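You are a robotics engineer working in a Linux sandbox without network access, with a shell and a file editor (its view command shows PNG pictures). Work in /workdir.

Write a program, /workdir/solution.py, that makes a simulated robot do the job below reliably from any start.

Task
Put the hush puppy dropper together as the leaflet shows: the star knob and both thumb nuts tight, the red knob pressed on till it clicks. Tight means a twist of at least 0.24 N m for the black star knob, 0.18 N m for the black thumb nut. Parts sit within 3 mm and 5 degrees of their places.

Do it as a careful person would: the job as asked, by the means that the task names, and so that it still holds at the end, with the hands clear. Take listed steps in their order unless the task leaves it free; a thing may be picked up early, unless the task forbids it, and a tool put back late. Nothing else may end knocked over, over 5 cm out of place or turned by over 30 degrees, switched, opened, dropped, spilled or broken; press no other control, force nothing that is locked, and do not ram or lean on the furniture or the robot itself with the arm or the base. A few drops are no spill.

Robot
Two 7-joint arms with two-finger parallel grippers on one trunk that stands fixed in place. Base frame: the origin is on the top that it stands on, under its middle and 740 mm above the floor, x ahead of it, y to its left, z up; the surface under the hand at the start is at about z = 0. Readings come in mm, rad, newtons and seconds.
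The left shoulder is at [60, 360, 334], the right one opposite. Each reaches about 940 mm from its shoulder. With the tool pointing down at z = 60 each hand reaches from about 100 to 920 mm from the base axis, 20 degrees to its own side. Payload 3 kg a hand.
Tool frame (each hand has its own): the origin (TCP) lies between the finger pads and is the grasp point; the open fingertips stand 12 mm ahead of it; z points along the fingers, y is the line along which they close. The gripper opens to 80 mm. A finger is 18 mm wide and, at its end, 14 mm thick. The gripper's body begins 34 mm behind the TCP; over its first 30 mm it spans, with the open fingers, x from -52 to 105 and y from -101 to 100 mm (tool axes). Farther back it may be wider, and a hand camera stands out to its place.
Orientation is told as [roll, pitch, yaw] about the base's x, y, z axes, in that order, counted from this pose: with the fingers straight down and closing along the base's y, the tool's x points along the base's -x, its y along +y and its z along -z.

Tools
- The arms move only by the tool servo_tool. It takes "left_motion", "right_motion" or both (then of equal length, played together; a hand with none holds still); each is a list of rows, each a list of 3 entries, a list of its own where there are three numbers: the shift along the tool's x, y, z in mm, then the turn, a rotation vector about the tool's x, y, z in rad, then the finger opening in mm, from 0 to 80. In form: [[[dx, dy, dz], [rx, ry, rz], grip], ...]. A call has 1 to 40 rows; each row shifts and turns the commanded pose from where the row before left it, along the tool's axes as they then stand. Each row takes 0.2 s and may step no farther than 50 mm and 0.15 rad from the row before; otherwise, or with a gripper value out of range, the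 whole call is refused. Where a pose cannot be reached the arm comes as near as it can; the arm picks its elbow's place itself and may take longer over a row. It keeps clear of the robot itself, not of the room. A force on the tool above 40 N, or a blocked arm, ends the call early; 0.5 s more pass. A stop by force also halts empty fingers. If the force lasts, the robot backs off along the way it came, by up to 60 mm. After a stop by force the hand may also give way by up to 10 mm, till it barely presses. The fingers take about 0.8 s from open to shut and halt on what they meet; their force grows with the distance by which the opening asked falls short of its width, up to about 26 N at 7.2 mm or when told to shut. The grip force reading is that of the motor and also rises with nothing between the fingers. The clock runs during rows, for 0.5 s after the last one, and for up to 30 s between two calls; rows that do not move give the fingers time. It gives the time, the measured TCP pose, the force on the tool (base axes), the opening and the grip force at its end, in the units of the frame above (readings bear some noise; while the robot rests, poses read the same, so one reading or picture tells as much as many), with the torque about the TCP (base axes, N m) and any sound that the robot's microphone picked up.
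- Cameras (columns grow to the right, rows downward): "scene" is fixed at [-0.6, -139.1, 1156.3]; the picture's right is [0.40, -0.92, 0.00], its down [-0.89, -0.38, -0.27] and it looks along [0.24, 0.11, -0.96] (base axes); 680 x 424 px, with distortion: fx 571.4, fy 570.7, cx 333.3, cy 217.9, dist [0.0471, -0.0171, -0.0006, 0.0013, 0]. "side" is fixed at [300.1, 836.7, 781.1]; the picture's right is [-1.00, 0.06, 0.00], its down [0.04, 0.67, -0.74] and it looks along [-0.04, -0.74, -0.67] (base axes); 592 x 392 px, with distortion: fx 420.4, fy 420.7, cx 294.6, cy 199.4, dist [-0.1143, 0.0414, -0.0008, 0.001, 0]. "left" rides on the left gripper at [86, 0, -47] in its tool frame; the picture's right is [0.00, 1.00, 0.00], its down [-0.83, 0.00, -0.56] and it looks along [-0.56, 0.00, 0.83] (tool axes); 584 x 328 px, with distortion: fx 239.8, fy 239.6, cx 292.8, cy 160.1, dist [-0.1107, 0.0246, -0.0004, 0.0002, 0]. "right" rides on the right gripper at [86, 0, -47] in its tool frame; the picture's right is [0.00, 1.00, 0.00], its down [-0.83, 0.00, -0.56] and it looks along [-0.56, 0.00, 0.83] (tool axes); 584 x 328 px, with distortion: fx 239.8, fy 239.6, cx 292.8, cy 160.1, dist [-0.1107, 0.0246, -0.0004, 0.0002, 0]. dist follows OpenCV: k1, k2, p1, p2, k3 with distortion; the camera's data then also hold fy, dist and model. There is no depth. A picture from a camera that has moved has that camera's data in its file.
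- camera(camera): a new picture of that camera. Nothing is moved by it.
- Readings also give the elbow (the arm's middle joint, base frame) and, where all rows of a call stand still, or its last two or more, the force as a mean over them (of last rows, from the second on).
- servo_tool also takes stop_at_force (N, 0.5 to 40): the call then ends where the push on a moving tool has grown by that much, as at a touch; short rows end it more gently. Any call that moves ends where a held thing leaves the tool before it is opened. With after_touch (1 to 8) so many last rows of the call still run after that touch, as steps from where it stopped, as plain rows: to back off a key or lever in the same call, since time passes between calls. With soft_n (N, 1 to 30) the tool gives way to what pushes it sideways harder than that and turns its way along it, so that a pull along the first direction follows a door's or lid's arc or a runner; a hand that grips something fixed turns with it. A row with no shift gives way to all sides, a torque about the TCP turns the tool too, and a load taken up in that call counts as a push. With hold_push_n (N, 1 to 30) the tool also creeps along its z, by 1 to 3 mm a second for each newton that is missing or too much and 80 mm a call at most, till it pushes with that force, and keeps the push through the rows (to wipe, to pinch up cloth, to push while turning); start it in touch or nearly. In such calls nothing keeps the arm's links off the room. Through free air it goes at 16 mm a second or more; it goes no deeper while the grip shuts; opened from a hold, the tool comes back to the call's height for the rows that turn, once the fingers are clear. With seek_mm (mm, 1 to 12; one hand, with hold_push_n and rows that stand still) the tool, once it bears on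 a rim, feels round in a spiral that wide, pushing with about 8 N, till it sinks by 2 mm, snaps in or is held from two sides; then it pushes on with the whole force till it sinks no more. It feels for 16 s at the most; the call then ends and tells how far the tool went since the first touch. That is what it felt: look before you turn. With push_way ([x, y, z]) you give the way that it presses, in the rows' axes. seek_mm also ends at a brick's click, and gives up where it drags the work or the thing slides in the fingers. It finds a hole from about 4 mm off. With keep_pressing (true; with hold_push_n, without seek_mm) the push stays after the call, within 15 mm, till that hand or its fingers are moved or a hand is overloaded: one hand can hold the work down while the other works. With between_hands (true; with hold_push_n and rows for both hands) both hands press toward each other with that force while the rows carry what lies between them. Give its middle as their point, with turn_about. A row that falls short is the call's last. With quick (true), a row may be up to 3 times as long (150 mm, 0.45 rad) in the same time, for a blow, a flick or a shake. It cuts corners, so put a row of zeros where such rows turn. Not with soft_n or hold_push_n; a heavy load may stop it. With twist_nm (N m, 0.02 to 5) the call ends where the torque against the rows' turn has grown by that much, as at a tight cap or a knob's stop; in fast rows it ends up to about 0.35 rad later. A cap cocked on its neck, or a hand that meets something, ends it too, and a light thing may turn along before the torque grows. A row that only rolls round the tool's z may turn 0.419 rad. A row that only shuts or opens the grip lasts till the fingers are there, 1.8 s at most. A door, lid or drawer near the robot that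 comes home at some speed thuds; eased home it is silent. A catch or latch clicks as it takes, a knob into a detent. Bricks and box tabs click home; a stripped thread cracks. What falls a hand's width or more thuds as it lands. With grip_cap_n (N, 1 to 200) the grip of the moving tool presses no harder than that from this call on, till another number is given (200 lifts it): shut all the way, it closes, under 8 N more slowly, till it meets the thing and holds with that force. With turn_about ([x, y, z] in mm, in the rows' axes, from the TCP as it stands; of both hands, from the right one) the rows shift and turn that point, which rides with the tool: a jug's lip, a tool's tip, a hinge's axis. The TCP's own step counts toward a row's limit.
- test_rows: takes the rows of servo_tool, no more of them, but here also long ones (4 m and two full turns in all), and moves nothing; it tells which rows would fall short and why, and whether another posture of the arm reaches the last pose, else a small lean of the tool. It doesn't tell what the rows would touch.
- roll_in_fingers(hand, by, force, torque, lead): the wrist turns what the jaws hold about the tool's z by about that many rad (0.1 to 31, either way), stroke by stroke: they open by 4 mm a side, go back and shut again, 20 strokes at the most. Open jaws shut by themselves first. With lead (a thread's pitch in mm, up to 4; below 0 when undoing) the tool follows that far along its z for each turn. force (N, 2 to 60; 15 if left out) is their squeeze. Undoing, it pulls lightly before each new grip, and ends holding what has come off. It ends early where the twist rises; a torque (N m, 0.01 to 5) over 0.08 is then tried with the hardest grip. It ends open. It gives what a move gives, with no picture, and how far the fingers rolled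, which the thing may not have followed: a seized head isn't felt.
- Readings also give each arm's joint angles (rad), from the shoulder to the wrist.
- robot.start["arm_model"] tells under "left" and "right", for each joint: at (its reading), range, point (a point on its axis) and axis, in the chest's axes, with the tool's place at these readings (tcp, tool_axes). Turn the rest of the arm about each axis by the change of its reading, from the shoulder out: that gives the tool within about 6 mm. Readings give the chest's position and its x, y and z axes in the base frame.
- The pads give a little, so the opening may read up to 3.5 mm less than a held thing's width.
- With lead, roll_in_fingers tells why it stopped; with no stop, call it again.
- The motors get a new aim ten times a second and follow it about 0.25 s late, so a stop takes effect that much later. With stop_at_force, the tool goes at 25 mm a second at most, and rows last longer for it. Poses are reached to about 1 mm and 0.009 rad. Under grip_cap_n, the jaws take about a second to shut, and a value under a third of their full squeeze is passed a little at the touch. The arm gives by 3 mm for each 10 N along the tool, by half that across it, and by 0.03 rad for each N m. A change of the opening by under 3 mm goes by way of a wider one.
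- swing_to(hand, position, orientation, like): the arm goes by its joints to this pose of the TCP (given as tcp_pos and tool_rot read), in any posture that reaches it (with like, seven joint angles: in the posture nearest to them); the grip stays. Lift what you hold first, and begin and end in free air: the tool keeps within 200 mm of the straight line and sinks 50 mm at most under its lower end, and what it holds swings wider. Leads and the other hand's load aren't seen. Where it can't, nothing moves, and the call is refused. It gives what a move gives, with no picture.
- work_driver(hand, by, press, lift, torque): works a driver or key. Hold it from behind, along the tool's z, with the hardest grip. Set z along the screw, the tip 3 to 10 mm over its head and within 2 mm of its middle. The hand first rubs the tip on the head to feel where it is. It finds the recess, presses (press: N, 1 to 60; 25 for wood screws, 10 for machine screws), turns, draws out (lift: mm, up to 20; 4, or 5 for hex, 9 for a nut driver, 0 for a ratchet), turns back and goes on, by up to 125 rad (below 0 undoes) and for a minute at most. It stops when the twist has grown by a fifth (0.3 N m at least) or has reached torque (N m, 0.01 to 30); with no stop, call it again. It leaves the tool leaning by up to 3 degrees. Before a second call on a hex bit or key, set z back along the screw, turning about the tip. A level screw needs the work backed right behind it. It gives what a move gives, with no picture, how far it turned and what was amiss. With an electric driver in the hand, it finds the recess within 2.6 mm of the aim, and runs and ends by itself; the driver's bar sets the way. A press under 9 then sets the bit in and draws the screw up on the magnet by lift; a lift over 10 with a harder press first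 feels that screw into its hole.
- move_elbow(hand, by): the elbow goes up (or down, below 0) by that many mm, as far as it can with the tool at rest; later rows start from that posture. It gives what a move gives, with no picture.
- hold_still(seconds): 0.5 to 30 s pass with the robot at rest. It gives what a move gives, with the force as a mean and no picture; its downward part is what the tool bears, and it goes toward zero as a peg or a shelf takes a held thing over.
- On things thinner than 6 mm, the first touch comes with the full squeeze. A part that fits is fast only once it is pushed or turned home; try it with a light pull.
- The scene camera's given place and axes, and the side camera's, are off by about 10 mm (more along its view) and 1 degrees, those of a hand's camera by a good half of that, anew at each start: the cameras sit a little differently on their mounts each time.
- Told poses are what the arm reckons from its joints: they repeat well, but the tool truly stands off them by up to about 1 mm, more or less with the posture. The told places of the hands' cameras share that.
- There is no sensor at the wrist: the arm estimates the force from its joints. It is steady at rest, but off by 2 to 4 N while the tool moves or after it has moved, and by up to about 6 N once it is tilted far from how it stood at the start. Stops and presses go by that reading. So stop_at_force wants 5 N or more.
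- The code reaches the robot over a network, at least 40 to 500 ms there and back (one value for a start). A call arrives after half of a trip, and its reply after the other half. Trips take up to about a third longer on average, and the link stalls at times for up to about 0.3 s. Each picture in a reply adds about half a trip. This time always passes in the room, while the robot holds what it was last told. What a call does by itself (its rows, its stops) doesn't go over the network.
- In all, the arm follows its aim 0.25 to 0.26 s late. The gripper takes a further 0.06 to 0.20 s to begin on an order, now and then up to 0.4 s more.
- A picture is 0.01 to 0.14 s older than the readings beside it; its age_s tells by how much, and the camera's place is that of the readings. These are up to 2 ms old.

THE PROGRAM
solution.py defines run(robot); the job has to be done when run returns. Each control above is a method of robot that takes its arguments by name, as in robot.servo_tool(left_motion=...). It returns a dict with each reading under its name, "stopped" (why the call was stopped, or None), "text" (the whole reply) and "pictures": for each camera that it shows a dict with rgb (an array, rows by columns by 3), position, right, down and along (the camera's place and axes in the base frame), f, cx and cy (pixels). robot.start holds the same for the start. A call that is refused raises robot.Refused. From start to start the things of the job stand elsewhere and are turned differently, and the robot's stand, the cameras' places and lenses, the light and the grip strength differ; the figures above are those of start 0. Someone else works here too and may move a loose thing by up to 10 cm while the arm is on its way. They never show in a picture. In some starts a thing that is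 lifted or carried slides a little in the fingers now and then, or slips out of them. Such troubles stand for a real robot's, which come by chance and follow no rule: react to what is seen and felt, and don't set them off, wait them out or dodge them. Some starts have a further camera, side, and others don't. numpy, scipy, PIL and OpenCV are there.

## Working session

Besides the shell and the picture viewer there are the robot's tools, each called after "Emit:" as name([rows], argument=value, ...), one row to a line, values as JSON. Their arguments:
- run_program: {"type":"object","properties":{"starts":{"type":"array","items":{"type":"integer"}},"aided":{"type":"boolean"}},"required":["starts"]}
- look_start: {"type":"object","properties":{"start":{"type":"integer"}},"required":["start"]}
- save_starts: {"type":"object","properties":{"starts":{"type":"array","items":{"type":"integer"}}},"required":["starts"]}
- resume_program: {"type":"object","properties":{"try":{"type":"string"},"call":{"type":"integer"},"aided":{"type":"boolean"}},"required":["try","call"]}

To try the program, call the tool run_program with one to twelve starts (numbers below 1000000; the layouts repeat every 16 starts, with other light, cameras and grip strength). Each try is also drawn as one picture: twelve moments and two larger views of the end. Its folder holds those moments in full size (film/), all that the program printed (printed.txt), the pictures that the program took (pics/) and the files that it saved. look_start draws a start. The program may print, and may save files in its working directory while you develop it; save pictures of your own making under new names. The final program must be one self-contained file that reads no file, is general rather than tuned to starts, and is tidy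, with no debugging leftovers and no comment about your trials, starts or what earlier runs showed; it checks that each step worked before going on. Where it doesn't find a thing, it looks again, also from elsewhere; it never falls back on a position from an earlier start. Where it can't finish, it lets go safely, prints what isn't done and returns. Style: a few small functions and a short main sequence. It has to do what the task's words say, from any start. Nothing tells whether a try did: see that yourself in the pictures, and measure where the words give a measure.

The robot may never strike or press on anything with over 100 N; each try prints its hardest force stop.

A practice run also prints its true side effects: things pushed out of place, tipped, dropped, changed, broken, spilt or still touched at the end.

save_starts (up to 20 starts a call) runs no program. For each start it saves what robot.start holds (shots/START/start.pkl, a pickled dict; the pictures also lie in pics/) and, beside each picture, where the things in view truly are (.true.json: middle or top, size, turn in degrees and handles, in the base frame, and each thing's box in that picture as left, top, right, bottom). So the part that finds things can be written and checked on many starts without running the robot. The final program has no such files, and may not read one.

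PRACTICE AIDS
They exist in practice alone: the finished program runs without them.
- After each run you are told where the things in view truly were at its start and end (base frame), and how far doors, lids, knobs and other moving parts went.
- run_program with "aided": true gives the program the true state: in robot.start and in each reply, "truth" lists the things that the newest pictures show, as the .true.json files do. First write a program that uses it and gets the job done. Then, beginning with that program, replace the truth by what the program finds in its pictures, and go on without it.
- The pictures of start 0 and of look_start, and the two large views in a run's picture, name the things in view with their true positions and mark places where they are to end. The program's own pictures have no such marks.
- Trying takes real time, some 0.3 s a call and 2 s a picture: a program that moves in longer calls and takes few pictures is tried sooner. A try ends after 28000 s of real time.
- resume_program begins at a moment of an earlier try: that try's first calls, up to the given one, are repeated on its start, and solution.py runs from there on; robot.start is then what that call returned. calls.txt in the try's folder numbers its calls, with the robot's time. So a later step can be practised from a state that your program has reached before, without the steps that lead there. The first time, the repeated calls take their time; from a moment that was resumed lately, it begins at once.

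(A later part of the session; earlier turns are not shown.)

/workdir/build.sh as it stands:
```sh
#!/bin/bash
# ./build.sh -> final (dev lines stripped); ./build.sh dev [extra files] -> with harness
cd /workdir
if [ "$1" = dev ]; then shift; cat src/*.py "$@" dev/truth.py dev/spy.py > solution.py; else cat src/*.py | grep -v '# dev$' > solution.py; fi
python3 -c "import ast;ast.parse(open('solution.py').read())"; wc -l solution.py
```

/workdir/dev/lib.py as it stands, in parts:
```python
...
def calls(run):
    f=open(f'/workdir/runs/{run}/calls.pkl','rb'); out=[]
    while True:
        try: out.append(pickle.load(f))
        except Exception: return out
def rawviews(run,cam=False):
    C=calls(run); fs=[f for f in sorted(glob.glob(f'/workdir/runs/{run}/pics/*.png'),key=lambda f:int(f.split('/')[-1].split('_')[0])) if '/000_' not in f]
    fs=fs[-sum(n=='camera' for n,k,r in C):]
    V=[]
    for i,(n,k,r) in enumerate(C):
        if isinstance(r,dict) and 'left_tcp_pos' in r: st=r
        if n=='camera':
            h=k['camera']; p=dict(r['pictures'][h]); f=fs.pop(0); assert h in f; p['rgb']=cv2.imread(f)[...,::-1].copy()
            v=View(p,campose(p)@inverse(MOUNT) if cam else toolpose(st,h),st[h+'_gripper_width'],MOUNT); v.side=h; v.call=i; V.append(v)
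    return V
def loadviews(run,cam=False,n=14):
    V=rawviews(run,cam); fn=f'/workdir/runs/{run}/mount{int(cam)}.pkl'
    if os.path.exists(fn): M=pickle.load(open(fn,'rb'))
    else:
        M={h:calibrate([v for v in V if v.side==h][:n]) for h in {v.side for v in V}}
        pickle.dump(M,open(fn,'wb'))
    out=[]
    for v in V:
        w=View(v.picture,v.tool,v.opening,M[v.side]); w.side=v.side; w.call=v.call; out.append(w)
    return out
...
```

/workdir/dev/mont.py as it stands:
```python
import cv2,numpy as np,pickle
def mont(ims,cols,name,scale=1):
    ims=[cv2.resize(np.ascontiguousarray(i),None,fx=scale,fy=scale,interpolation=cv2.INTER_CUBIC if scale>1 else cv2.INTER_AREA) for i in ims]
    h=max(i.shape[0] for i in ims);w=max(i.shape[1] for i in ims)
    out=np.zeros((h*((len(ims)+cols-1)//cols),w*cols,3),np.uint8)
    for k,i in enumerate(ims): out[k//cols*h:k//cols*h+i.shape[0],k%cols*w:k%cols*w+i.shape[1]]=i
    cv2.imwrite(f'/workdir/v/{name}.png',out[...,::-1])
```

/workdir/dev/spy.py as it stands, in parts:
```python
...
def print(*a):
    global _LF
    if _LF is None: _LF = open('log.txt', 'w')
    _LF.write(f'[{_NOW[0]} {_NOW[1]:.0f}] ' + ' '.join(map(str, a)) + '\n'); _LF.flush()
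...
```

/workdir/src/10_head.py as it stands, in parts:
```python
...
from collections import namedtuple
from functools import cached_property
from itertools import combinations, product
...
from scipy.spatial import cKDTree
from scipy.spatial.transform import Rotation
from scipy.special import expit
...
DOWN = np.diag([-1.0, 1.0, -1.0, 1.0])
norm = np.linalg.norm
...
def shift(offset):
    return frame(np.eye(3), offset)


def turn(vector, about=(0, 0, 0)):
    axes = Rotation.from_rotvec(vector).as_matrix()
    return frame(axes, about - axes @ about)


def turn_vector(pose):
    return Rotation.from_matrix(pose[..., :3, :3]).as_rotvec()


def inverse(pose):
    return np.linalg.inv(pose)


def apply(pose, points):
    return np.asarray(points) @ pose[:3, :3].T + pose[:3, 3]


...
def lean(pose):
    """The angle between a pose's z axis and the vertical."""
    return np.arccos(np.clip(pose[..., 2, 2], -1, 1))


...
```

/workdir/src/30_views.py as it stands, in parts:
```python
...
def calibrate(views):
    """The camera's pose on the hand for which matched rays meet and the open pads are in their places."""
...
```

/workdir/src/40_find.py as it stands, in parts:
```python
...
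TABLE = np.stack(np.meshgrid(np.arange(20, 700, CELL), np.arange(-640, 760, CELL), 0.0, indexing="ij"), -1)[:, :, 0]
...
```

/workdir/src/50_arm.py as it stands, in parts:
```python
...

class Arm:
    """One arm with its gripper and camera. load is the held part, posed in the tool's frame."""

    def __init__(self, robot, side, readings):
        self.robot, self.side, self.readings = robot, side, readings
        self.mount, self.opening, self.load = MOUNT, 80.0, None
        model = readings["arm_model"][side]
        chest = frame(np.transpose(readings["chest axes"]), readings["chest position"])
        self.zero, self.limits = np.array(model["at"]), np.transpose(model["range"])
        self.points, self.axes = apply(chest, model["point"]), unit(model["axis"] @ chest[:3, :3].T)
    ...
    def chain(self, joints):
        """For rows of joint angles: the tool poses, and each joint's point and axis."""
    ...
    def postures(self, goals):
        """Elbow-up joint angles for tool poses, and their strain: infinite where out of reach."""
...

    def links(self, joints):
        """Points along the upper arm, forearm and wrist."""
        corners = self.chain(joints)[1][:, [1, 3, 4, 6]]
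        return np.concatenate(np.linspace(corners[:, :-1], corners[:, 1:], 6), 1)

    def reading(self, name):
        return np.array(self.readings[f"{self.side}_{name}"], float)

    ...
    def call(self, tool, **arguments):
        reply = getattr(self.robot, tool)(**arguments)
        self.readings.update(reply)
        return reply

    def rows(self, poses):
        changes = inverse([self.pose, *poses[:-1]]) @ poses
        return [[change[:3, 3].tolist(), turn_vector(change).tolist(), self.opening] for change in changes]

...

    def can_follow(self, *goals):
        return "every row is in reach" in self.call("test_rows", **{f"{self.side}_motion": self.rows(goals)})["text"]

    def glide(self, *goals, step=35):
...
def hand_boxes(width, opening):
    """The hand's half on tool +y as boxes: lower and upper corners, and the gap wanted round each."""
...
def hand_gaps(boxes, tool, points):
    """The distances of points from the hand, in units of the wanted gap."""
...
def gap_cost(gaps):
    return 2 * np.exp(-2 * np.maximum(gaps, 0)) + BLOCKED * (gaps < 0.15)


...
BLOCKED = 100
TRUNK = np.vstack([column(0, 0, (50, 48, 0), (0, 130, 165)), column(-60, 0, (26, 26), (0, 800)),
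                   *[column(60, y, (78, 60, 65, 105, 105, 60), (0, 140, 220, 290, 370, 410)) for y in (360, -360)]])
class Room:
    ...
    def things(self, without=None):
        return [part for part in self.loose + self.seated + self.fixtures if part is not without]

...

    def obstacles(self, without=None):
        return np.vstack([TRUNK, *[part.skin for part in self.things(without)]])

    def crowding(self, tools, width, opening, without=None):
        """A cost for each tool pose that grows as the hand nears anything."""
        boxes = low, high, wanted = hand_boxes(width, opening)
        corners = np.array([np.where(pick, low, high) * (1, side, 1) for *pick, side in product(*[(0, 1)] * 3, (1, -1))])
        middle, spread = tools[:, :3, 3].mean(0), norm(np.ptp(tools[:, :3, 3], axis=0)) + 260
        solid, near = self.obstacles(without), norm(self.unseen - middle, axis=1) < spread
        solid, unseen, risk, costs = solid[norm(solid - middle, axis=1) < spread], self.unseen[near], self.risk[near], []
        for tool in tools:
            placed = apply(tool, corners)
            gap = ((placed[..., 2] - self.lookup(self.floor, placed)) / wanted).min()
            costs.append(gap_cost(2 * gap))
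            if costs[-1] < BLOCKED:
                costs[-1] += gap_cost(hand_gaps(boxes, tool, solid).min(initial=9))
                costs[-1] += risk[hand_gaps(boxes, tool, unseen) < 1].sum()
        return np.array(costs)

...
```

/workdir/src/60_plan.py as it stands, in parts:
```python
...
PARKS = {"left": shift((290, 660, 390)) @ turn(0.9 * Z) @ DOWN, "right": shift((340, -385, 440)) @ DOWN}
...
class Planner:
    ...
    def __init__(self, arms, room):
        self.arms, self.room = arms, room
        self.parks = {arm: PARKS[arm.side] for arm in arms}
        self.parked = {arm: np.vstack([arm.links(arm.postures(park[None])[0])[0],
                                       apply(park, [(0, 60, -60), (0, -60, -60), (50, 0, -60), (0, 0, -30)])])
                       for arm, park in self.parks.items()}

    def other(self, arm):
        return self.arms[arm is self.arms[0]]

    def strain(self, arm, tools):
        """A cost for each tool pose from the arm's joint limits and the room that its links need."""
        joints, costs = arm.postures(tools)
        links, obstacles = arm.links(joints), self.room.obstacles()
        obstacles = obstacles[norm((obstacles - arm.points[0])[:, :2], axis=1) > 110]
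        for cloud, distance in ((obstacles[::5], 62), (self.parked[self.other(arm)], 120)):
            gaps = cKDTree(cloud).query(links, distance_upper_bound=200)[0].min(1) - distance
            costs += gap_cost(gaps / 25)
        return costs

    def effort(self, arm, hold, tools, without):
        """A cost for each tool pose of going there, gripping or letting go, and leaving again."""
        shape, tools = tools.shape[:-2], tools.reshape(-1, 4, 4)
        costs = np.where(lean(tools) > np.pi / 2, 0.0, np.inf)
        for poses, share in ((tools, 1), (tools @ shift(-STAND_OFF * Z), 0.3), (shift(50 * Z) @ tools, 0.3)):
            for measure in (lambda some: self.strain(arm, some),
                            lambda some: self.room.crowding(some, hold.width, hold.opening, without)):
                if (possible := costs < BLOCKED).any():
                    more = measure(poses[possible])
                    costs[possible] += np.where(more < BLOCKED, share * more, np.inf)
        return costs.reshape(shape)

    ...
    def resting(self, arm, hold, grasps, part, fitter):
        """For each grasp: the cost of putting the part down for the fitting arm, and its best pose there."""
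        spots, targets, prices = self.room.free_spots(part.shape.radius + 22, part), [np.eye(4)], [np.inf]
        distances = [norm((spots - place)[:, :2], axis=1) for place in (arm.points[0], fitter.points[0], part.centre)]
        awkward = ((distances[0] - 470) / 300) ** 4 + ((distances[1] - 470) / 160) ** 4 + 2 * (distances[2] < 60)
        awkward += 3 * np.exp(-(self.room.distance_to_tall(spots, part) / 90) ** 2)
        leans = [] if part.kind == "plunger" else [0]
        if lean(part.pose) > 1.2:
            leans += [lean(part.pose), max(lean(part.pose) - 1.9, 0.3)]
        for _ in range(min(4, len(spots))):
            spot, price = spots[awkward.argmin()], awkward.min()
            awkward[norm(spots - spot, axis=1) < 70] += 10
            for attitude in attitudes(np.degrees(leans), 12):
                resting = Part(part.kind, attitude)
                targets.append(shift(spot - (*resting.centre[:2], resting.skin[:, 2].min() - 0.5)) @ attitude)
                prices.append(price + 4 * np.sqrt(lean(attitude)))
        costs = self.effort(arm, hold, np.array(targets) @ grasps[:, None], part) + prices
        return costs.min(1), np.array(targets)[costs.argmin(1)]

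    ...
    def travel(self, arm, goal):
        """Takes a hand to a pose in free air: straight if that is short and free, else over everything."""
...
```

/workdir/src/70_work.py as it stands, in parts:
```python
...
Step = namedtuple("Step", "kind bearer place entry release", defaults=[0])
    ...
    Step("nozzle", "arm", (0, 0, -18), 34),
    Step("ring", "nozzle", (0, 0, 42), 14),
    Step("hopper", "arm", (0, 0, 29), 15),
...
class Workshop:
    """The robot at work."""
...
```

```bash
cd /workdir && cat > dev/x_oracle.py <<'E'

def run(robot):
    w = Workshop(robot); rng=np.random.default_rng(_START); out=[]
    arm = w.arms[_START%2]; s=1 if arm.side=='left' else -1
    w.travel(arm, shift((300,0,250))@turn(-s*0.9*Z)@DOWN)
    while len(out)<700:
        k=rng.integers(4)
        if k<3:
            r,a=rng.uniform(130,330),rng.uniform(-.3,1.7); side=s if k==0 else -s
            p=(60+r*np.cos(a),side*(360-r*np.sin(a)),rng.choice([rng.uniform(12,40),rng.uniform(40,300)]))
        else:
            r,a=rng.uniform(70,200),rng.uniform(-1.4,1.4); p=(r*np.cos(a),r*np.sin(a),rng.choice([rng.uniform(12,40),rng.uniform(40,300)]))
        b=rng.uniform(0,7); t=rng.choice([0,rng.uniform(0,.9)])
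        P=shift(p)@turn(t*np.array([np.cos(b),np.sin(b),0]))@turn(rng.uniform(0,2*np.pi)*Z)@DOWN
        if np.isfinite(arm.postures(P[None])[1][0]) and hand_gaps(hand_boxes(0,80),P,TRUNK).min()>.15:
            out.append((P,arm.call('test_rows',**{arm.side+'_motion':arm.rows([P])})['text']))
    _pk.dump(out,open('oracle.pkl','wb'))
E
./build.sh dev dev/x_oracle.py
```

```text
1409 solution.py
```

Emit:
run_program(starts=[10,11], aided=true)

```text
start 10: the program ran to its end; ended at 107 s after 703 calls; force stops 0; side effects: none; picture: runs/016_start10/film.png
truly, at the start (base frame, mm): dropper stand middle [354.0, 209.0, 59.0], turned -91.0 degrees; white drip cup middle [182.0, -57.0, 13.0], turned 88.0 degrees; hopper arm middle [125.0, 196.0, 22.0], turned 118.0 degrees; white nozzle middle [110.0, -115.0, 28.0], turned -179.0 degrees; red sealing ring middle [360.0, -30.0, 19.0], turned -90.0 degrees; batter hopper middle [346.0, 438.0, 60.0], turned 52.0 degrees; valve plunger middle [445.0, 50.0, 72.0], turned -90.0 degrees; valve spring middle [252.0, 26.0, 24.0], turned 113.0 degrees; teal bridge middle [310.0, -35.0, 21.0], turned -90.0 degrees; black star knob middle [145.0, 13.0, 14.0], turned 49.0 degrees; black thumb nut middle [310.0, 80.0, 15.0], turned -105.0 degrees; black thumb nut middle [261.0, -132.0, 15.0], turned 26.0 degrees; red lift knob middle [378.0, -238.0, 19.0], turned 24.0 degrees; dropper leaflet middle [618.0, -66.0, 133.0], turned -91.0 degrees; yellow parts board middle [352.0, 477.0, 4.0], turned -105.0 degrees; blue napkin middle [480.0, -393.0, 25.0], its own corners [[474.0, -431.0, 5.0], [546.0, -448.0, 11.0], [532.0, -432.0, 34.0], [450.0, -332.0, 5.0]], 23% lying open
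truly, at the end (base frame, mm): dropper stand middle [354.0, 209.0, 59.0], turned -91.0 degrees; white drip cup middle [182.0, -57.0, 13.0], turned 88.0 degrees; hopper arm middle [125.0, 196.0, 22.0], turned 118.0 degrees; white nozzle middle [110.0, -115.0, 28.0], turned -179.0 degrees; red sealing ring middle [360.0, -30.0, 19.0], turned -90.0 degrees; batter hopper middle [346.0, 438.0, 60.0], turned 52.0 degrees; valve plunger middle [445.0, 50.0, 72.0], turned -90.0 degrees; valve spring middle [252.0, 26.0, 24.0], turned 113.0 degrees; teal bridge middle [310.0, -35.0, 21.0], turned -90.0 degrees; black star knob middle [145.0, 13.0, 14.0], turned 49.0 degrees; black thumb nut middle [310.0, 80.0, 15.0], turned -105.0 degrees; black thumb nut middle [261.0, -132.0, 15.0], turned 26.0 degrees; red lift knob middle [378.0, -238.0, 19.0], turned 24.0 degrees; yellow peg board middle [350.0, -35.0, 14.0], turned -90.0 degrees; dropper leaflet middle [618.0, -66.0, 133.0], turned -91.0 degrees; red napkin middle [296.0, -390.0, 26.0], its own corners [[309.0, -397.0, 14.0], [371.0, -443.0, 14.0], [275.0, -378.0, 43.0], [189.0, -328.0, 1.0]], 30% lying open

start 11: the program ran to its end; ended at 92 s after 703 calls; force stops 0; side effects: none; picture: runs/016_start11/film.png
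truly, at the start (base frame, mm): dropper stand middle [374.0, 145.0, 59.0], turned -91.0 degrees; white drip cup middle [226.0, 32.0, 21.0], turned 167.0 degrees; hopper arm middle [259.0, 311.0, 30.0], turned -94.0 degrees; white nozzle middle [128.0, -179.0, 28.0], turned 107.0 degrees; red sealing ring middle [360.0, -80.0, 19.0], turned -90.0 degrees; batter hopper middle [453.0, 319.0, 60.0], turned 87.0 degrees; valve plunger middle [445.0, 0.0, 72.0], turned -90.0 degrees; valve spring middle [95.0, 27.0, 16.0], turned 0.0 degrees; teal bridge middle [310.0, -85.0, 21.0], turned -90.0 degrees; black star knob middle [421.0, -72.0, 22.0], turned 10.0 degrees; black thumb nut middle [346.0, -278.0, 7.0], turned -175.0 degrees; black thumb nut middle [137.0, -261.0, 7.0], turned 137.0 degrees; red lift knob middle [277.0, -205.0, 27.0], turned 96.0 degrees; dropper leaflet middle [608.0, -72.0, 133.0], turned -92.0 degrees; blue napkin middle [480.0, -443.0, 25.0], its own corners [[474.0, -481.0, 5.0], [546.0, -498.0, 11.0], [532.0, -482.0, 34.0], [450.0, -382.0, 5.0]], 23% lying open; yellow peg board middle [350.0, -85.0, 14.0], turned -90.0 degrees
truly, at the end (base frame, mm): dropper stand middle [374.0, 145.0, 59.0], turned -91.0 degrees; white drip cup middle [226.0, 32.0, 21.0], turned 167.0 degrees; hopper arm middle [259.0, 311.0, 30.0], turned -94.0 degrees; white nozzle middle [128.0, -179.0, 28.0], turned 107.0 degrees; red sealing ring middle [360.0, -80.0, 19.0], turned -90.0 degrees; batter hopper middle [453.0, 319.0, 60.0], turned 87.0 degrees; valve plunger middle [445.0, 0.0, 72.0], turned -90.0 degrees; valve spring middle [95.0, 27.0, 16.0], turned 0.0 degrees; teal bridge middle [310.0, -85.0, 21.0], turned -90.0 degrees; black star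 knob middle [421.0, -72.0, 22.0], turned 10.0 degrees; black thumb nut middle [346.0, -278.0, 7.0], turned -175.0 degrees; black thumb nut middle [137.0, -261.0, 7.0], turned 137.0 degrees; red lift knob middle [277.0, -205.0, 27.0], turned 96.0 degrees; yellow peg board middle [350.0, -85.0, 14.0], turned -90.0 degrees; dropper leaflet middle [608.0, -72.0, 133.0], turned -92.0 degrees; yellow t-shirt middle [311.0, 758.0, 41.0], its own corners (two of the hem, then the upper outer ends) [[231.0, 770.0, 6.0], [315.0, 785.0, 5.0], [332.0, 657.0, 5.0], [257.0, 834.0, 6.0]], the middle of its top edge [394.0, 689.0, 6.0], 16% lying open
```

```bash
cd /workdir && cat runs/016_*/log.txt && cat > dev/oracle.py <<'E'
exec(open('/workdir/dev/lib.py').read())
import re,collections
class R: pass
D={}
for st in (10,11):
    r=R(); r.start=calls(f'016_start{st}')[0][2]; w=Workshop(r); arm=w.arms[st%2]
    O=pickle.load(open(f'/workdir/runs/016_start{st}/oracle.pkl','rb')); P=np.array([o[0] for o in O])
    def lab(t):
        if 'every row' in t: return 'ok'
        return ('alt ' if 'another posture' in t else 'NO ')+re.search(r'\(row 1: ([^;]*)',t).group(1)[-22:]
    L=np.array([lab(o[1]) for o in O]); D[arm.side]=(w,arm,P,L)
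    if __name__=='__main__' and 'NOMAIN' not in globals(): print(arm.side,collections.Counter(L.tolist()))
E
python3 dev/oracle.py
```

```text
[703 6] END wall 358 cpu 16 MB 121
[703 6] END wall 364 cpu 15 MB 122
left Counter({'ok': 533, "alt  meet the robot's body": 60, "NO  meet the robot's body": 52, 'NO uld meet the other arm': 40, 'alt uld meet the other arm': 13, 'alt (1 is at the shoulder)': 2})
right Counter({'ok': 517, "alt  meet the robot's body": 59, "NO  meet the robot's body": 54, 'NO uld meet the other arm': 50, 'alt uld meet the other arm': 16, 'alt (1 is at the shoulder)': 4})
```

```bash
cd /workdir && cat > dev/oracle2.py <<'E'
NOMAIN=1
exec(open('/workdir/dev/oracle.py').read())
import matplotlib; matplotlib.use('Agg'); import matplotlib.pyplot as plt
E
python3 -c "import matplotlib" 2>&1; cat > dev/oracle2.py <<'E'
NOMAIN=1
exec(open('/workdir/dev/oracle.py').read())
from scipy.optimize import minimize
F=[];Yv=[];LL=[];PP=[]
def seg(p,a,b):
    a,b=np.array(a,float),np.array(b,float); t=np.clip((p-a)@(b-a)/((b-a)@(b-a)),0,1); return norm(p-a-t[...,None]*(b-a),axis=-1)
for side,(w,arm,P,L) in D.items():
    s=1 if side=='left' else -1; oth=w.planner.other(arm)
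    q=arm.postures(P)[0]; pts=arm.chain(q)[1]; oc=oth.chain(oth.postures(PARKS[oth.side][None])[0])[1][0]
    def tl(ps): return np.stack([apply(p,ps) for p in P])
    mine={'fing':tl([(0,45,-10),(0,-45,-10)]),'hand':tl([(0,y,-65) for y in np.linspace(-70,70,5)]),'cam':tl([(80,0,-60)]),'flange':tl([(0,0,-120),(0,0,-170)]),'wrist':np.stack(np.linspace(pts[:,4],pts[:,6],3),1),'fore':np.stack(np.linspace(pts[:,3],pts[:,4],8),1)}
    obs={'own':((60,360*s,0),(60,360*s,334)),'oth':((60,-360*s,0),(60,-360*s,334)),'upper':(oc[1],oc[3]),'mast':((-60,0,0),(-60,0,800)),'trunk':((0,0,0),(0,0,115))}
    names=[(a,b) for a in mine for b in obs]
    F.append(np.column_stack([seg(mine[a],*obs[b]).min(1) for a,b in names])); LL.append(L); PP.append(P[:,:3,3]*(1,s,1))
F=np.vstack(F); L=np.concatenate(LL); PP=np.vstack(PP); ok=L=='ok'; no=np.char.startswith(L,'NO')
for i,n in enumerate(names):
    t=np.sort(F[ok,i])[[0,3,10]]; print(n,t.round(),[(F[no,i]<x).sum() for x in t],[(F[~no&~ok,i]<x).sum() for x in t])
def loss(r):
    m=(F-r).min(1); return np.log1p(np.exp(np.clip(np.where(ok,-m,m)/8,-30,4))).sum()
r=minimize(loss,np.sort(F[ok],axis=0)[2],method='Powell').x; m=(F-r).min(1)
print({n:round(x) for n,x,c in zip(names,r,np.bincount((F-r).argmin(1)[m<0],minlength=len(r))) if c})
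for lo,hi in ((-999,-20),(-20,0),(0,20),(20,50),(50,999)): print(lo,hi,collections.Counter(x[:3]+x[-4:] for x in L[(m>lo)&(m<=hi)].tolist()))
print(PP[no&(m>20)].round()[:30].tolist())
E
python3 dev/oracle2.py | sed 's/np.int64//g'
```

```text
Traceback (most recent call last):
  File "<string>", line 1, in <module>
    import matplotlib
ModuleNotFoundError: No module named 'matplotlib'
('fing', 'own') [140. 159. 186.] [(0), (0), (0)] [(0), (0), (1)]
('fing', 'oth') [127. 134. 142.] [(11), (16), (43)] [(0), (0), (0)]
('fing', 'upper') [168. 187. 198.] [(1), (8), (12)] [(0), (0), (0)]
('fing', 'mast') [ 80. 101. 122.] [(0), (2), (7)] [(0), (4), (9)]
('fing', 'trunk') [69. 81. 87.] [(0), (1), (1)] [(0), (1), (6)]
('hand', 'own') [154. 176. 191.] [(0), (0), (0)] [(0), (0), (1)]
('hand', 'oth') [111. 132. 139.] [(4), (58), (68)] [(0), (1), (4)]
('hand', 'upper') [148. 164. 171.] [(0), (5), (13)] [(0), (0), (1)]
('hand', 'mast') [ 77.  94. 109.] [(2), (5), (6)] [(2), (3), (9)]
('hand', 'trunk') [87. 90. 97.] [(0), (0), (0)] [(1), (2), (5)]
('cam', 'own') [125. 169. 193.] [(0), (0), (0)] [(0), (0), (0)]
('cam', 'oth') [122. 131. 139.] [(26), (38), (45)] [(0), (0), (6)]
('cam', 'upper') [142. 158. 193.] [(1), (2), (6)] [(0), (0), (2)]
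('cam', 'mast') [63. 78. 96.] [(1), (2), (3)] [(0), (0), (2)]
('cam', 'trunk') [75. 82. 89.] [(0), (0), (0)] [(0), (0), (0)]
('flange', 'own') [216. 230. 240.] [(0), (0), (0)] [(0), (0), (1)]
('flange', 'oth') [152. 159. 170.] [(14), (19), (40)] [(0), (0), (4)]
('flange', 'upper') [176. 183. 198.] [(5), (8), (21)] [(0), (0), (1)]
('flange', 'mast') [103. 116. 140.] [(0), (0), (6)] [(0), (1), (9)]
('flange', 'trunk') [112. 116. 128.] [(0), (0), (0)] [(0), (1), (2)]
('wrist', 'own') [208. 221. 227.] [(0), (0), (0)] [(0), (0), (0)]
('wrist', 'oth') [157. 170. 175.] [(17), (34), (49)] [(0), (0), (1)]
('wrist', 'upper') [176. 195. 199.] [(7), (22), (27)] [(0), (1), (1)]
('wrist', 'mast') [ 91. 111. 120.] [(0), (4), (7)] [(0), (8), (13)]
('wrist', 'trunk') [ 92. 106. 119.] [(1), (1), (2)] [(0), (3), (6)]
('fore', 'own') [205. 205. 206.] [(0), (0), (0)] [(0), (0), (0)]
('fore', 'oth') [169. 182. 193.] [(14), (24), (36)] [(0), (1), (5)]
('fore', 'upper') [192. 197. 212.] [(15), (20), (39)] [(1), (1), (3)]
('fore', 'mast') [ 62.  81. 102.] [(1), (4), (10)] [(4), (5), (9)]
('fore', 'trunk') [ 92. 125. 141.] [(1), (2), (4)] [(0), (3), (7)]
{('fing', 'upper'): 180, ('hand', 'oth'): 138, ('hand', 'upper'): 172, ('hand', 'mast'): 97, ('hand', 'trunk'): 92, ('cam', 'oth'): 147, ('flange', 'oth'): 166, ('flange', 'upper'): 185, ('wrist', 'upper'): 204, ('wrist', 'mast'): 116, ('wrist', 'trunk'): 107}
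-999 -20 Counter({'NO body': 52, 'NO  arm': 20, 'okok': 5, 'altbody': 3, 'alt arm': 1})
-20 0 Counter({'okok': 58, 'NO body': 47, 'NO  arm': 33, 'altbody': 21, 'alt arm': 6})
0 20 Counter({'okok': 186, 'altbody': 32, 'NO  arm': 18, 'NO body': 7, 'alt arm': 7})
20 50 Counter({'okok': 384, 'altbody': 32, 'NO  arm': 12, 'alt arm': 9, 'altder)': 3})
50 999 Counter({'okok': 417, 'altbody': 31, 'NO  arm': 7, 'alt arm': 6, 'altder)': 3})
[[337.0, -368.0, 250.0], [377.0, -327.0, 271.0], [349.0, -284.0, 275.0], [310.0, -260.0, 225.0], [335.0, -270.0, 298.0], [323.0, -267.0, 246.0], [329.0, -407.0, 250.0], [296.0, -176.0, 226.0], [299.0, -255.0, 259.0], [362.0, -361.0, 277.0], [321.0, -427.0, 150.0], [331.0, -390.0, 161.0], [293.0, -302.0, 240.0], [321.0, -416.0, 256.0], [265.0, -150.0, 93.0], [281.0, -320.0, 98.0], [160.0, -76.0, 123.0], [310.0, -301.0, 154.0], [293.0, -348.0, 124.0]]
```

```bash
cd /workdir && cat > dev/ed.py <<'E'
def sub(f,a,b):
    f='/workdir/'+f; s=open(f).read(); assert s.count(a)==1,(f,a,s.count(a)); open(f,'w').write(s.replace(a,b))
def between(f,a,b,new):
    f='/workdir/'+f; s=open(f).read(); i=s.index(a); j=s.index(b,i) if b else len(s); open(f,'w').write(s[:i]+new+s[j:])
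E
python3 - <<'E'
exec(open('/workdir/dev/ed.py').read())
between('src/50_arm.py','    def links(self','    def reading(','''    def spheres(self, joints):
        """The middles of the spheres that stand for the upper arm, forearm, wrist and hand."""
        poses, points, _ = self.chain(joints)
        links = np.linspace(points[:, [1, 3, 4]], points[:, [3, 4, 6]], 6, axis=2).reshape(len(joints), -1, 3)
        return np.hstack([links, HAND_SPHERES[:, :3] @ poses[:, :3, :3].transpose(0, 2, 1) + poses[:, None, :3, 3]])

''')
sub('src/50_arm.py','''class Arm:
''','''HAND_SPHERES = np.array([(0, 0, -170, 85), (0, 0, -120, 85), (0, 70, -65, 62), (0, -70, -65, 62), (80, 0, -60, 68)])
SPHERE_RADII = np.append(np.repeat([105, 98, 95], 6), HAND_SPHERES[:, 3])


class Arm:
''')
sub('src/50_arm.py','''    def can_follow(self, *goals):
        return "every row is in reach" in self.call("test_rows", **{f"{self.side}_motion": self.rows(goals)})["text"]
''','''    def verdict(self, *goals):
        return self.call("test_rows", **{f"{self.side}_motion": self.rows(goals)})["text"]

    def can_follow(self, *goals):
        return "every row is in reach" in self.verdict(*goals)

    def can_reach(self, goal):
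        return "no clear posture" not in self.verdict(goal)
''')
sub('src/50_arm.py','''            costs.append(gap_cost(2 * gap))
''','''            costs.append(gap_cost(2 * gap) + gap_cost((TABLE[-1, 0, 0] - placed[..., 0].max()) / 20))
''')
between('src/60_plan.py','        self.parked = {','    def effort(','''
    def other(self, arm):
        return self.arms[arm is self.arms[0]]

    @cache
    def rest_of_robot(self, arm):
        """Spheres (middle, radius) for the trunk and the other arm when it is parked."""
        other = self.other(arm)
        parked = np.column_stack([other.spheres(other.postures(self.parks[other][None])[0])[0], SPHERE_RADII])
        posts = [(*other.points[0, :2], 330, 78), (-60, 0, 800, 25), (0, 0, 130, 22)]
        return np.vstack([parked, [(x, y, z, radius) for x, y, top, radius in posts for z in range(0, top, 60)]])

    def strain(self, arm, tools):
        """A cost for each tool pose from the arm's joint limits and the room that its links need."""
        joints, costs = arm.postures(tools)
        spheres, robot = arm.spheres(joints), self.rest_of_robot(arm)
        spare = (cdist(spheres.reshape(-1, 3), robot[:, :3]) - robot[:, 3]).min(1).reshape(len(tools), -1)
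        spare = (spare - SPHERE_RADII).min(1)
        gaps = cKDTree(self.room.skins()[::5]).query(spheres[:, :18], distance_upper_bound=200)[0].min(1)
        return costs + 3 * np.exp(-spare / 20) + BLOCKED * (spare < -12) + gap_cost((gaps - 62) / 25)

''')
sub('src/50_arm.py','''    def obstacles(self, without=None):
        return np.vstack([TRUNK, *[part.skin for part in self.things(without)]])
''','''    def skins(self, without=None):
        return np.vstack([np.zeros((0, 3)), *[part.skin for part in self.things(without)]])

    def obstacles(self, without=None):
        return np.vstack([TRUNK, self.skins(without)])
''')
sub('src/10_head.py','import cached_property','import cache, cached_property')
sub('src/10_head.py','from scipy.spatial.transform','from scipy.spatial.distance import cdist\nfrom scipy.spatial.transform')
sub('src/70_work.py','Step("ring", "nozzle", (0, 0, 42), 14),','Step("ring", "nozzle", (0, 0, 42), 14, 15),')
sub('src/60_plan.py','''+ 2 * (distances[2] < 60)
''','''+ 2 * (distances[2] < 60)
        awkward += distances[2] / 100
''')
sub('src/60_plan.py','prices.append(price + 4 * np.sqrt(lean(attitude)))','prices.append(price + 4 * np.sqrt(lean(attitude)) + 0.3 * norm(turn_vector(attitude @ inverse(part.pose))))')
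sub('dev/lib.py',"M={h:calibrate([v for v in V if v.side==h][:n])","M={h:calibrate([v for v in V[:15] if v.side==h][:n])")
sub('dev/lib.py',"def rawviews(run,cam=False):","def rawviews(run,cam=False,most=999):")
sub('dev/lib.py',"        if n=='camera':","        if n=='camera' and len(V)<most:")
E
export OMP_NUM_THREADS=1 OPENBLAS_NUM_THREADS=1
rm -f runs/*/room.pkl; (python3 dev/plan.py 015_start{2,6,8,10,14,11} 008_start13 007_start0 > /tmp/a.txt 2>&1 & python3 dev/plan.py 007_start{1,3,4,5,7,9,12,15} > /tmp/b.txt 2>&1; wait); cat /tmp/a.txt /tmp/b.txt; cat dev/why.py
```

```text
2 cup left total 7.6 direct fitter right 2.8 tilt 45 world 45 [ 0. -4. 22.] [97. 21.  5.] 0
2 thumb nut left total 5.5 STAGED fitter right 0.3 tilt 0 world 0 [ 0.  0. 16.] [ 234. -215.    6.] 0
6 nozzle right total 5.6 direct fitter right 0.3 tilt 15 world 15 [ 0.  2. 48.] [106. -34.  30.] 0
6 thumb nut right total 11.8 STAGED fitter right 0.2 tilt 15 world 15 [ 0.  2. 16.] [187. 285.   8.] 0
8 star knob left total 6.3 STAGED fitter right 0.8 tilt 0 world 0 [ 1.  0. 20.] [250. -92.  24.] 0
8 thumb nut left total 7.3 STAGED fitter right 0.9 tilt 15 world 15 [ 0. -2. 16.] [ 147. -100.    8.] 0
8 red knob right total 8.9 STAGED fitter right 0.1 tilt 45 world 45 [ 0.  0. 22.] [ 122. -210.   21.] 0
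10 arm right total 6.3 direct fitter right 0.1 tilt 0 world 0 [-39.   0.  14.] [133. 200.   8.] 0
10 thumb nut right total 6.1 STAGED fitter right 0.3 tilt 15 world 15 [ 0.  2. 16.] [310.  80.  16.] 0
14 thumb nut left total inf STAGED fitter right 0.2 tilt 45 world 45 [ 0.  4. 13.] [208. 274.   9.] 0
11 thumb nut left total inf STAGED fitter right 0.2 tilt 45 world 45 [ 0.  4. 13.] [ 137. -261.    7.] 0
13 star knob right total 12.7 STAGED fitter right 0.1 tilt 90 world 20 [ 1.  9. 20.] [280.  67.  17.] 77
13 thumb nut right total 6.2 STAGED fitter right 0.2 tilt 15 world 15 [ 0.  2. 16.] [333.  38.  16.] 0
0 arm right total 6.1 direct fitter right 0.1 tilt 15 world 15 [-41.   0.  16.] [171. 223.  16.] 0
0 thumb nut right total 5.5 direct fitter right 0.2 tilt 0 world 0 [ 0.  0. 16.] [88. 94.  7.] 0
0 red knob left total 5.8 direct fitter right 0.1 tilt 0 world 0 [ 0.  0. 22.] [  83. -188.   20.] 0
hopper missed
1 hopper left total 14.5 direct fitter right 0.0 tilt 30 world 40 [-41.  29.  68.] [283. 619.  43.] 62
1 thumb nut left total 5.8 STAGED fitter right 0.3 tilt 15 world 35 [ 0.  2. 16.] [ 364. -168.   11.] 50
3 arm left total 6.5 direct fitter right 0.1 tilt 30 world 30 [ 0. 76. 15.] [299. 374.  17.] 0
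3 thumb nut left total 9.5 STAGED fitter right 0.2 tilt 15 world 15 [ 0.  3. 20.] [103.   4.   8.] 0
4 spring right total 88.0 STAGED fitter right 1.3 tilt 90 world 6 [ 0.  5. 20.] [ 461. -190.    8.] 84
4 thumb nut right total 9.1 STAGED fitter right 0.2 tilt 15 world 15 [ 0.  2. 18.] [143. 233.   8.] 0
4 thumb nut left total inf STAGED fitter right 0.2 tilt 45 world 15 [ 0.  4. 13.] [318. 101.  10.] 31
5 cup right total 5.3 direct fitter right 2.4 tilt 45 world 45 [ 0.  0. 18.] [ 224. -307.   10.] 0
5 arm right total 6.1 direct fitter right 0.1 tilt 0 world 0 [39.  0. 14.] [333. 273.  16.] 0
5 star knob right total 7.7 STAGED fitter right 0.1 tilt 15 world 15 [ 1.  0. 20.] [369. 184.  18.] 0
hopper missed
hopper missed
9 thumb nut right total 13.3 STAGED fitter right 0.2 tilt 15 world 15 [ 0.  2. 16.] [187. 303.   8.] 0
12 thumb nut right total 9.2 STAGED fitter left 0.3 tilt 30 world 30 [ 0. -5. 19.] [ 352. -441.    7.] 0
12 thumb nut right total 7.0 direct fitter right 0.2 tilt 0 world 0 [ 0.  0. 14.] [ 445. -458.    7.] 0
12 red knob left total 7.9 STAGED fitter right 0.2 tilt 15 world 15 [ 0.  0. 22.] [ 261. -398.   20.] 0
15 nozzle left total 19.3 STAGED fitter left 0.3 tilt 90 world 37 [ 0.  9. 39.] [ 226. -458.   27.] 127
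15 thumb nut left total 9.6 STAGED fitter right 0.2 tilt 15 world 15 [ 0.  2. 16.] [ 157. -230.    7.] 0
NOMAIN=1
exec(open('/workdir/dev/plan.py').read())
from collections import Counter
def why(w,part,arm):
    hold=next(h for h in HOLDS if h.kind==part.kind); held,base=hold.grasps; tools=((part.pose@spins(part.kind))@held[:,None]).reshape(-1,4,4)
    tools=tools[lean(tools)>np.pi-.85]; C=Counter(); boxes=low,high,wanted=hand_boxes(hold.width,hold.opening)
    corners=np.array([np.where(pick, low, high) * (1, side, 1) for *pick, side in product(*[(0, 1)] * 3, (1, -1))])
    S=[(n,P,arm.postures(P)[1],w.planner.strain(arm,P)) for n,P in(('at',tools),('back',tools@shift(-STAND_OFF*Z)),('up',shift(50*Z)@tools))]
    for i in range(len(tools)):
        r=[]
        for n,P,ik,st in S:
            if not ik[i]<BLOCKED: r.append('ik')
            elif st[i]>BLOCKED: r.append('links')
            pl=apply(P[i],corners); g=((pl[...,2]-w.room.lookup(w.room.floor,pl))/wanted).min(0)
            if 2*g.min()<.15: r.append(f'floor{g.argmin()}')
            for name,pts in [('trunk',TRUNK)]+[(p.kind,p.skin) for p in w.room.things(part)]:
                if hand_gaps(boxes,P[i],pts).min()<.15: r.append(name)
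        C[tuple(sorted(set(r)))]+=1
    print(part.kind,arm.side,sorted(C.items(),key=lambda c:(len(c[0]),-c[1]))[:5])
if __name__=='__main__':
  for a in sys.argv[1:]:
    run,n=a.split(':'); w=shop(run)
    for i,step in enumerate(STEPS):
        part=next(p for p in w.room.loose if p.kind==step.kind)
        if i==int(n):
            for arm in w.arms: why(w,part,arm)
            break
        w.room.loose.remove(part); w.room.seated.append(Part(step.kind,w.seat(step)))
```

```bash
cd /workdir && ls && cat build.sh && wc -l src/* dev/*
```

```text
build.sh
dev
pics
runs
shots
solution.py
src
start0
tab.py
v
#!/bin/bash
# ./build.sh -> final (dev lines stripped); ./build.sh dev [extra files] -> with harness
cd /workdir
if [ "$1" = dev ]; then shift; cat src/*.py "$@" dev/truth.py dev/spy.py > solution.py; else cat src/*.py | grep -v '# dev$' > solution.py; fi
python3 -c "import ast;ast.parse(open('solution.py').read())"; wc -l solution.py
    86 src/10_head.py
   149 src/20_shapes.py
   246 src/30_views.py
   134 src/40_find.py
   221 src/50_arm.py
   234 src/60_plan.py
   257 src/70_work.py
     1 dev/M6_0.pkl
     1 dev/M6_1.pkl
     0 dev/X6.pkl
    43 dev/base0.py
    49 dev/cal0.py
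    21 dev/dims.py
    14 dev/e1.py
    31 dev/e2.py
    37 dev/e3.py
    42 dev/e4.py
    10 dev/e5.py
     4 dev/ed.py
    41 dev/kin0.py
    49 dev/lib.py
     5 dev/logp.py
    11 dev/m1.py
     7 dev/mont.py
    12 dev/oracle.py
    23 dev/oracle2.py
    29 dev/plan.py
    64 dev/spy.py
    13 dev/t1.py
     8 dev/t10.py
    17 dev/t11.py
     9 dev/t12.py
    14 dev/t13.py
     8 dev/t14.py
    20 dev/t2.py
     6 dev/t3.py
    17 dev/t4.py
    12 dev/t5.py
    22 dev/t6.py
    18 dev/t7.py
    35 dev/t8.py
    13 dev/t9.py
    21 dev/truth.py
    28 dev/why.py
     1 dev/x_opt.py
    17 dev/x_oracle.py
    26 dev/x_ring.py
  2126 total
```

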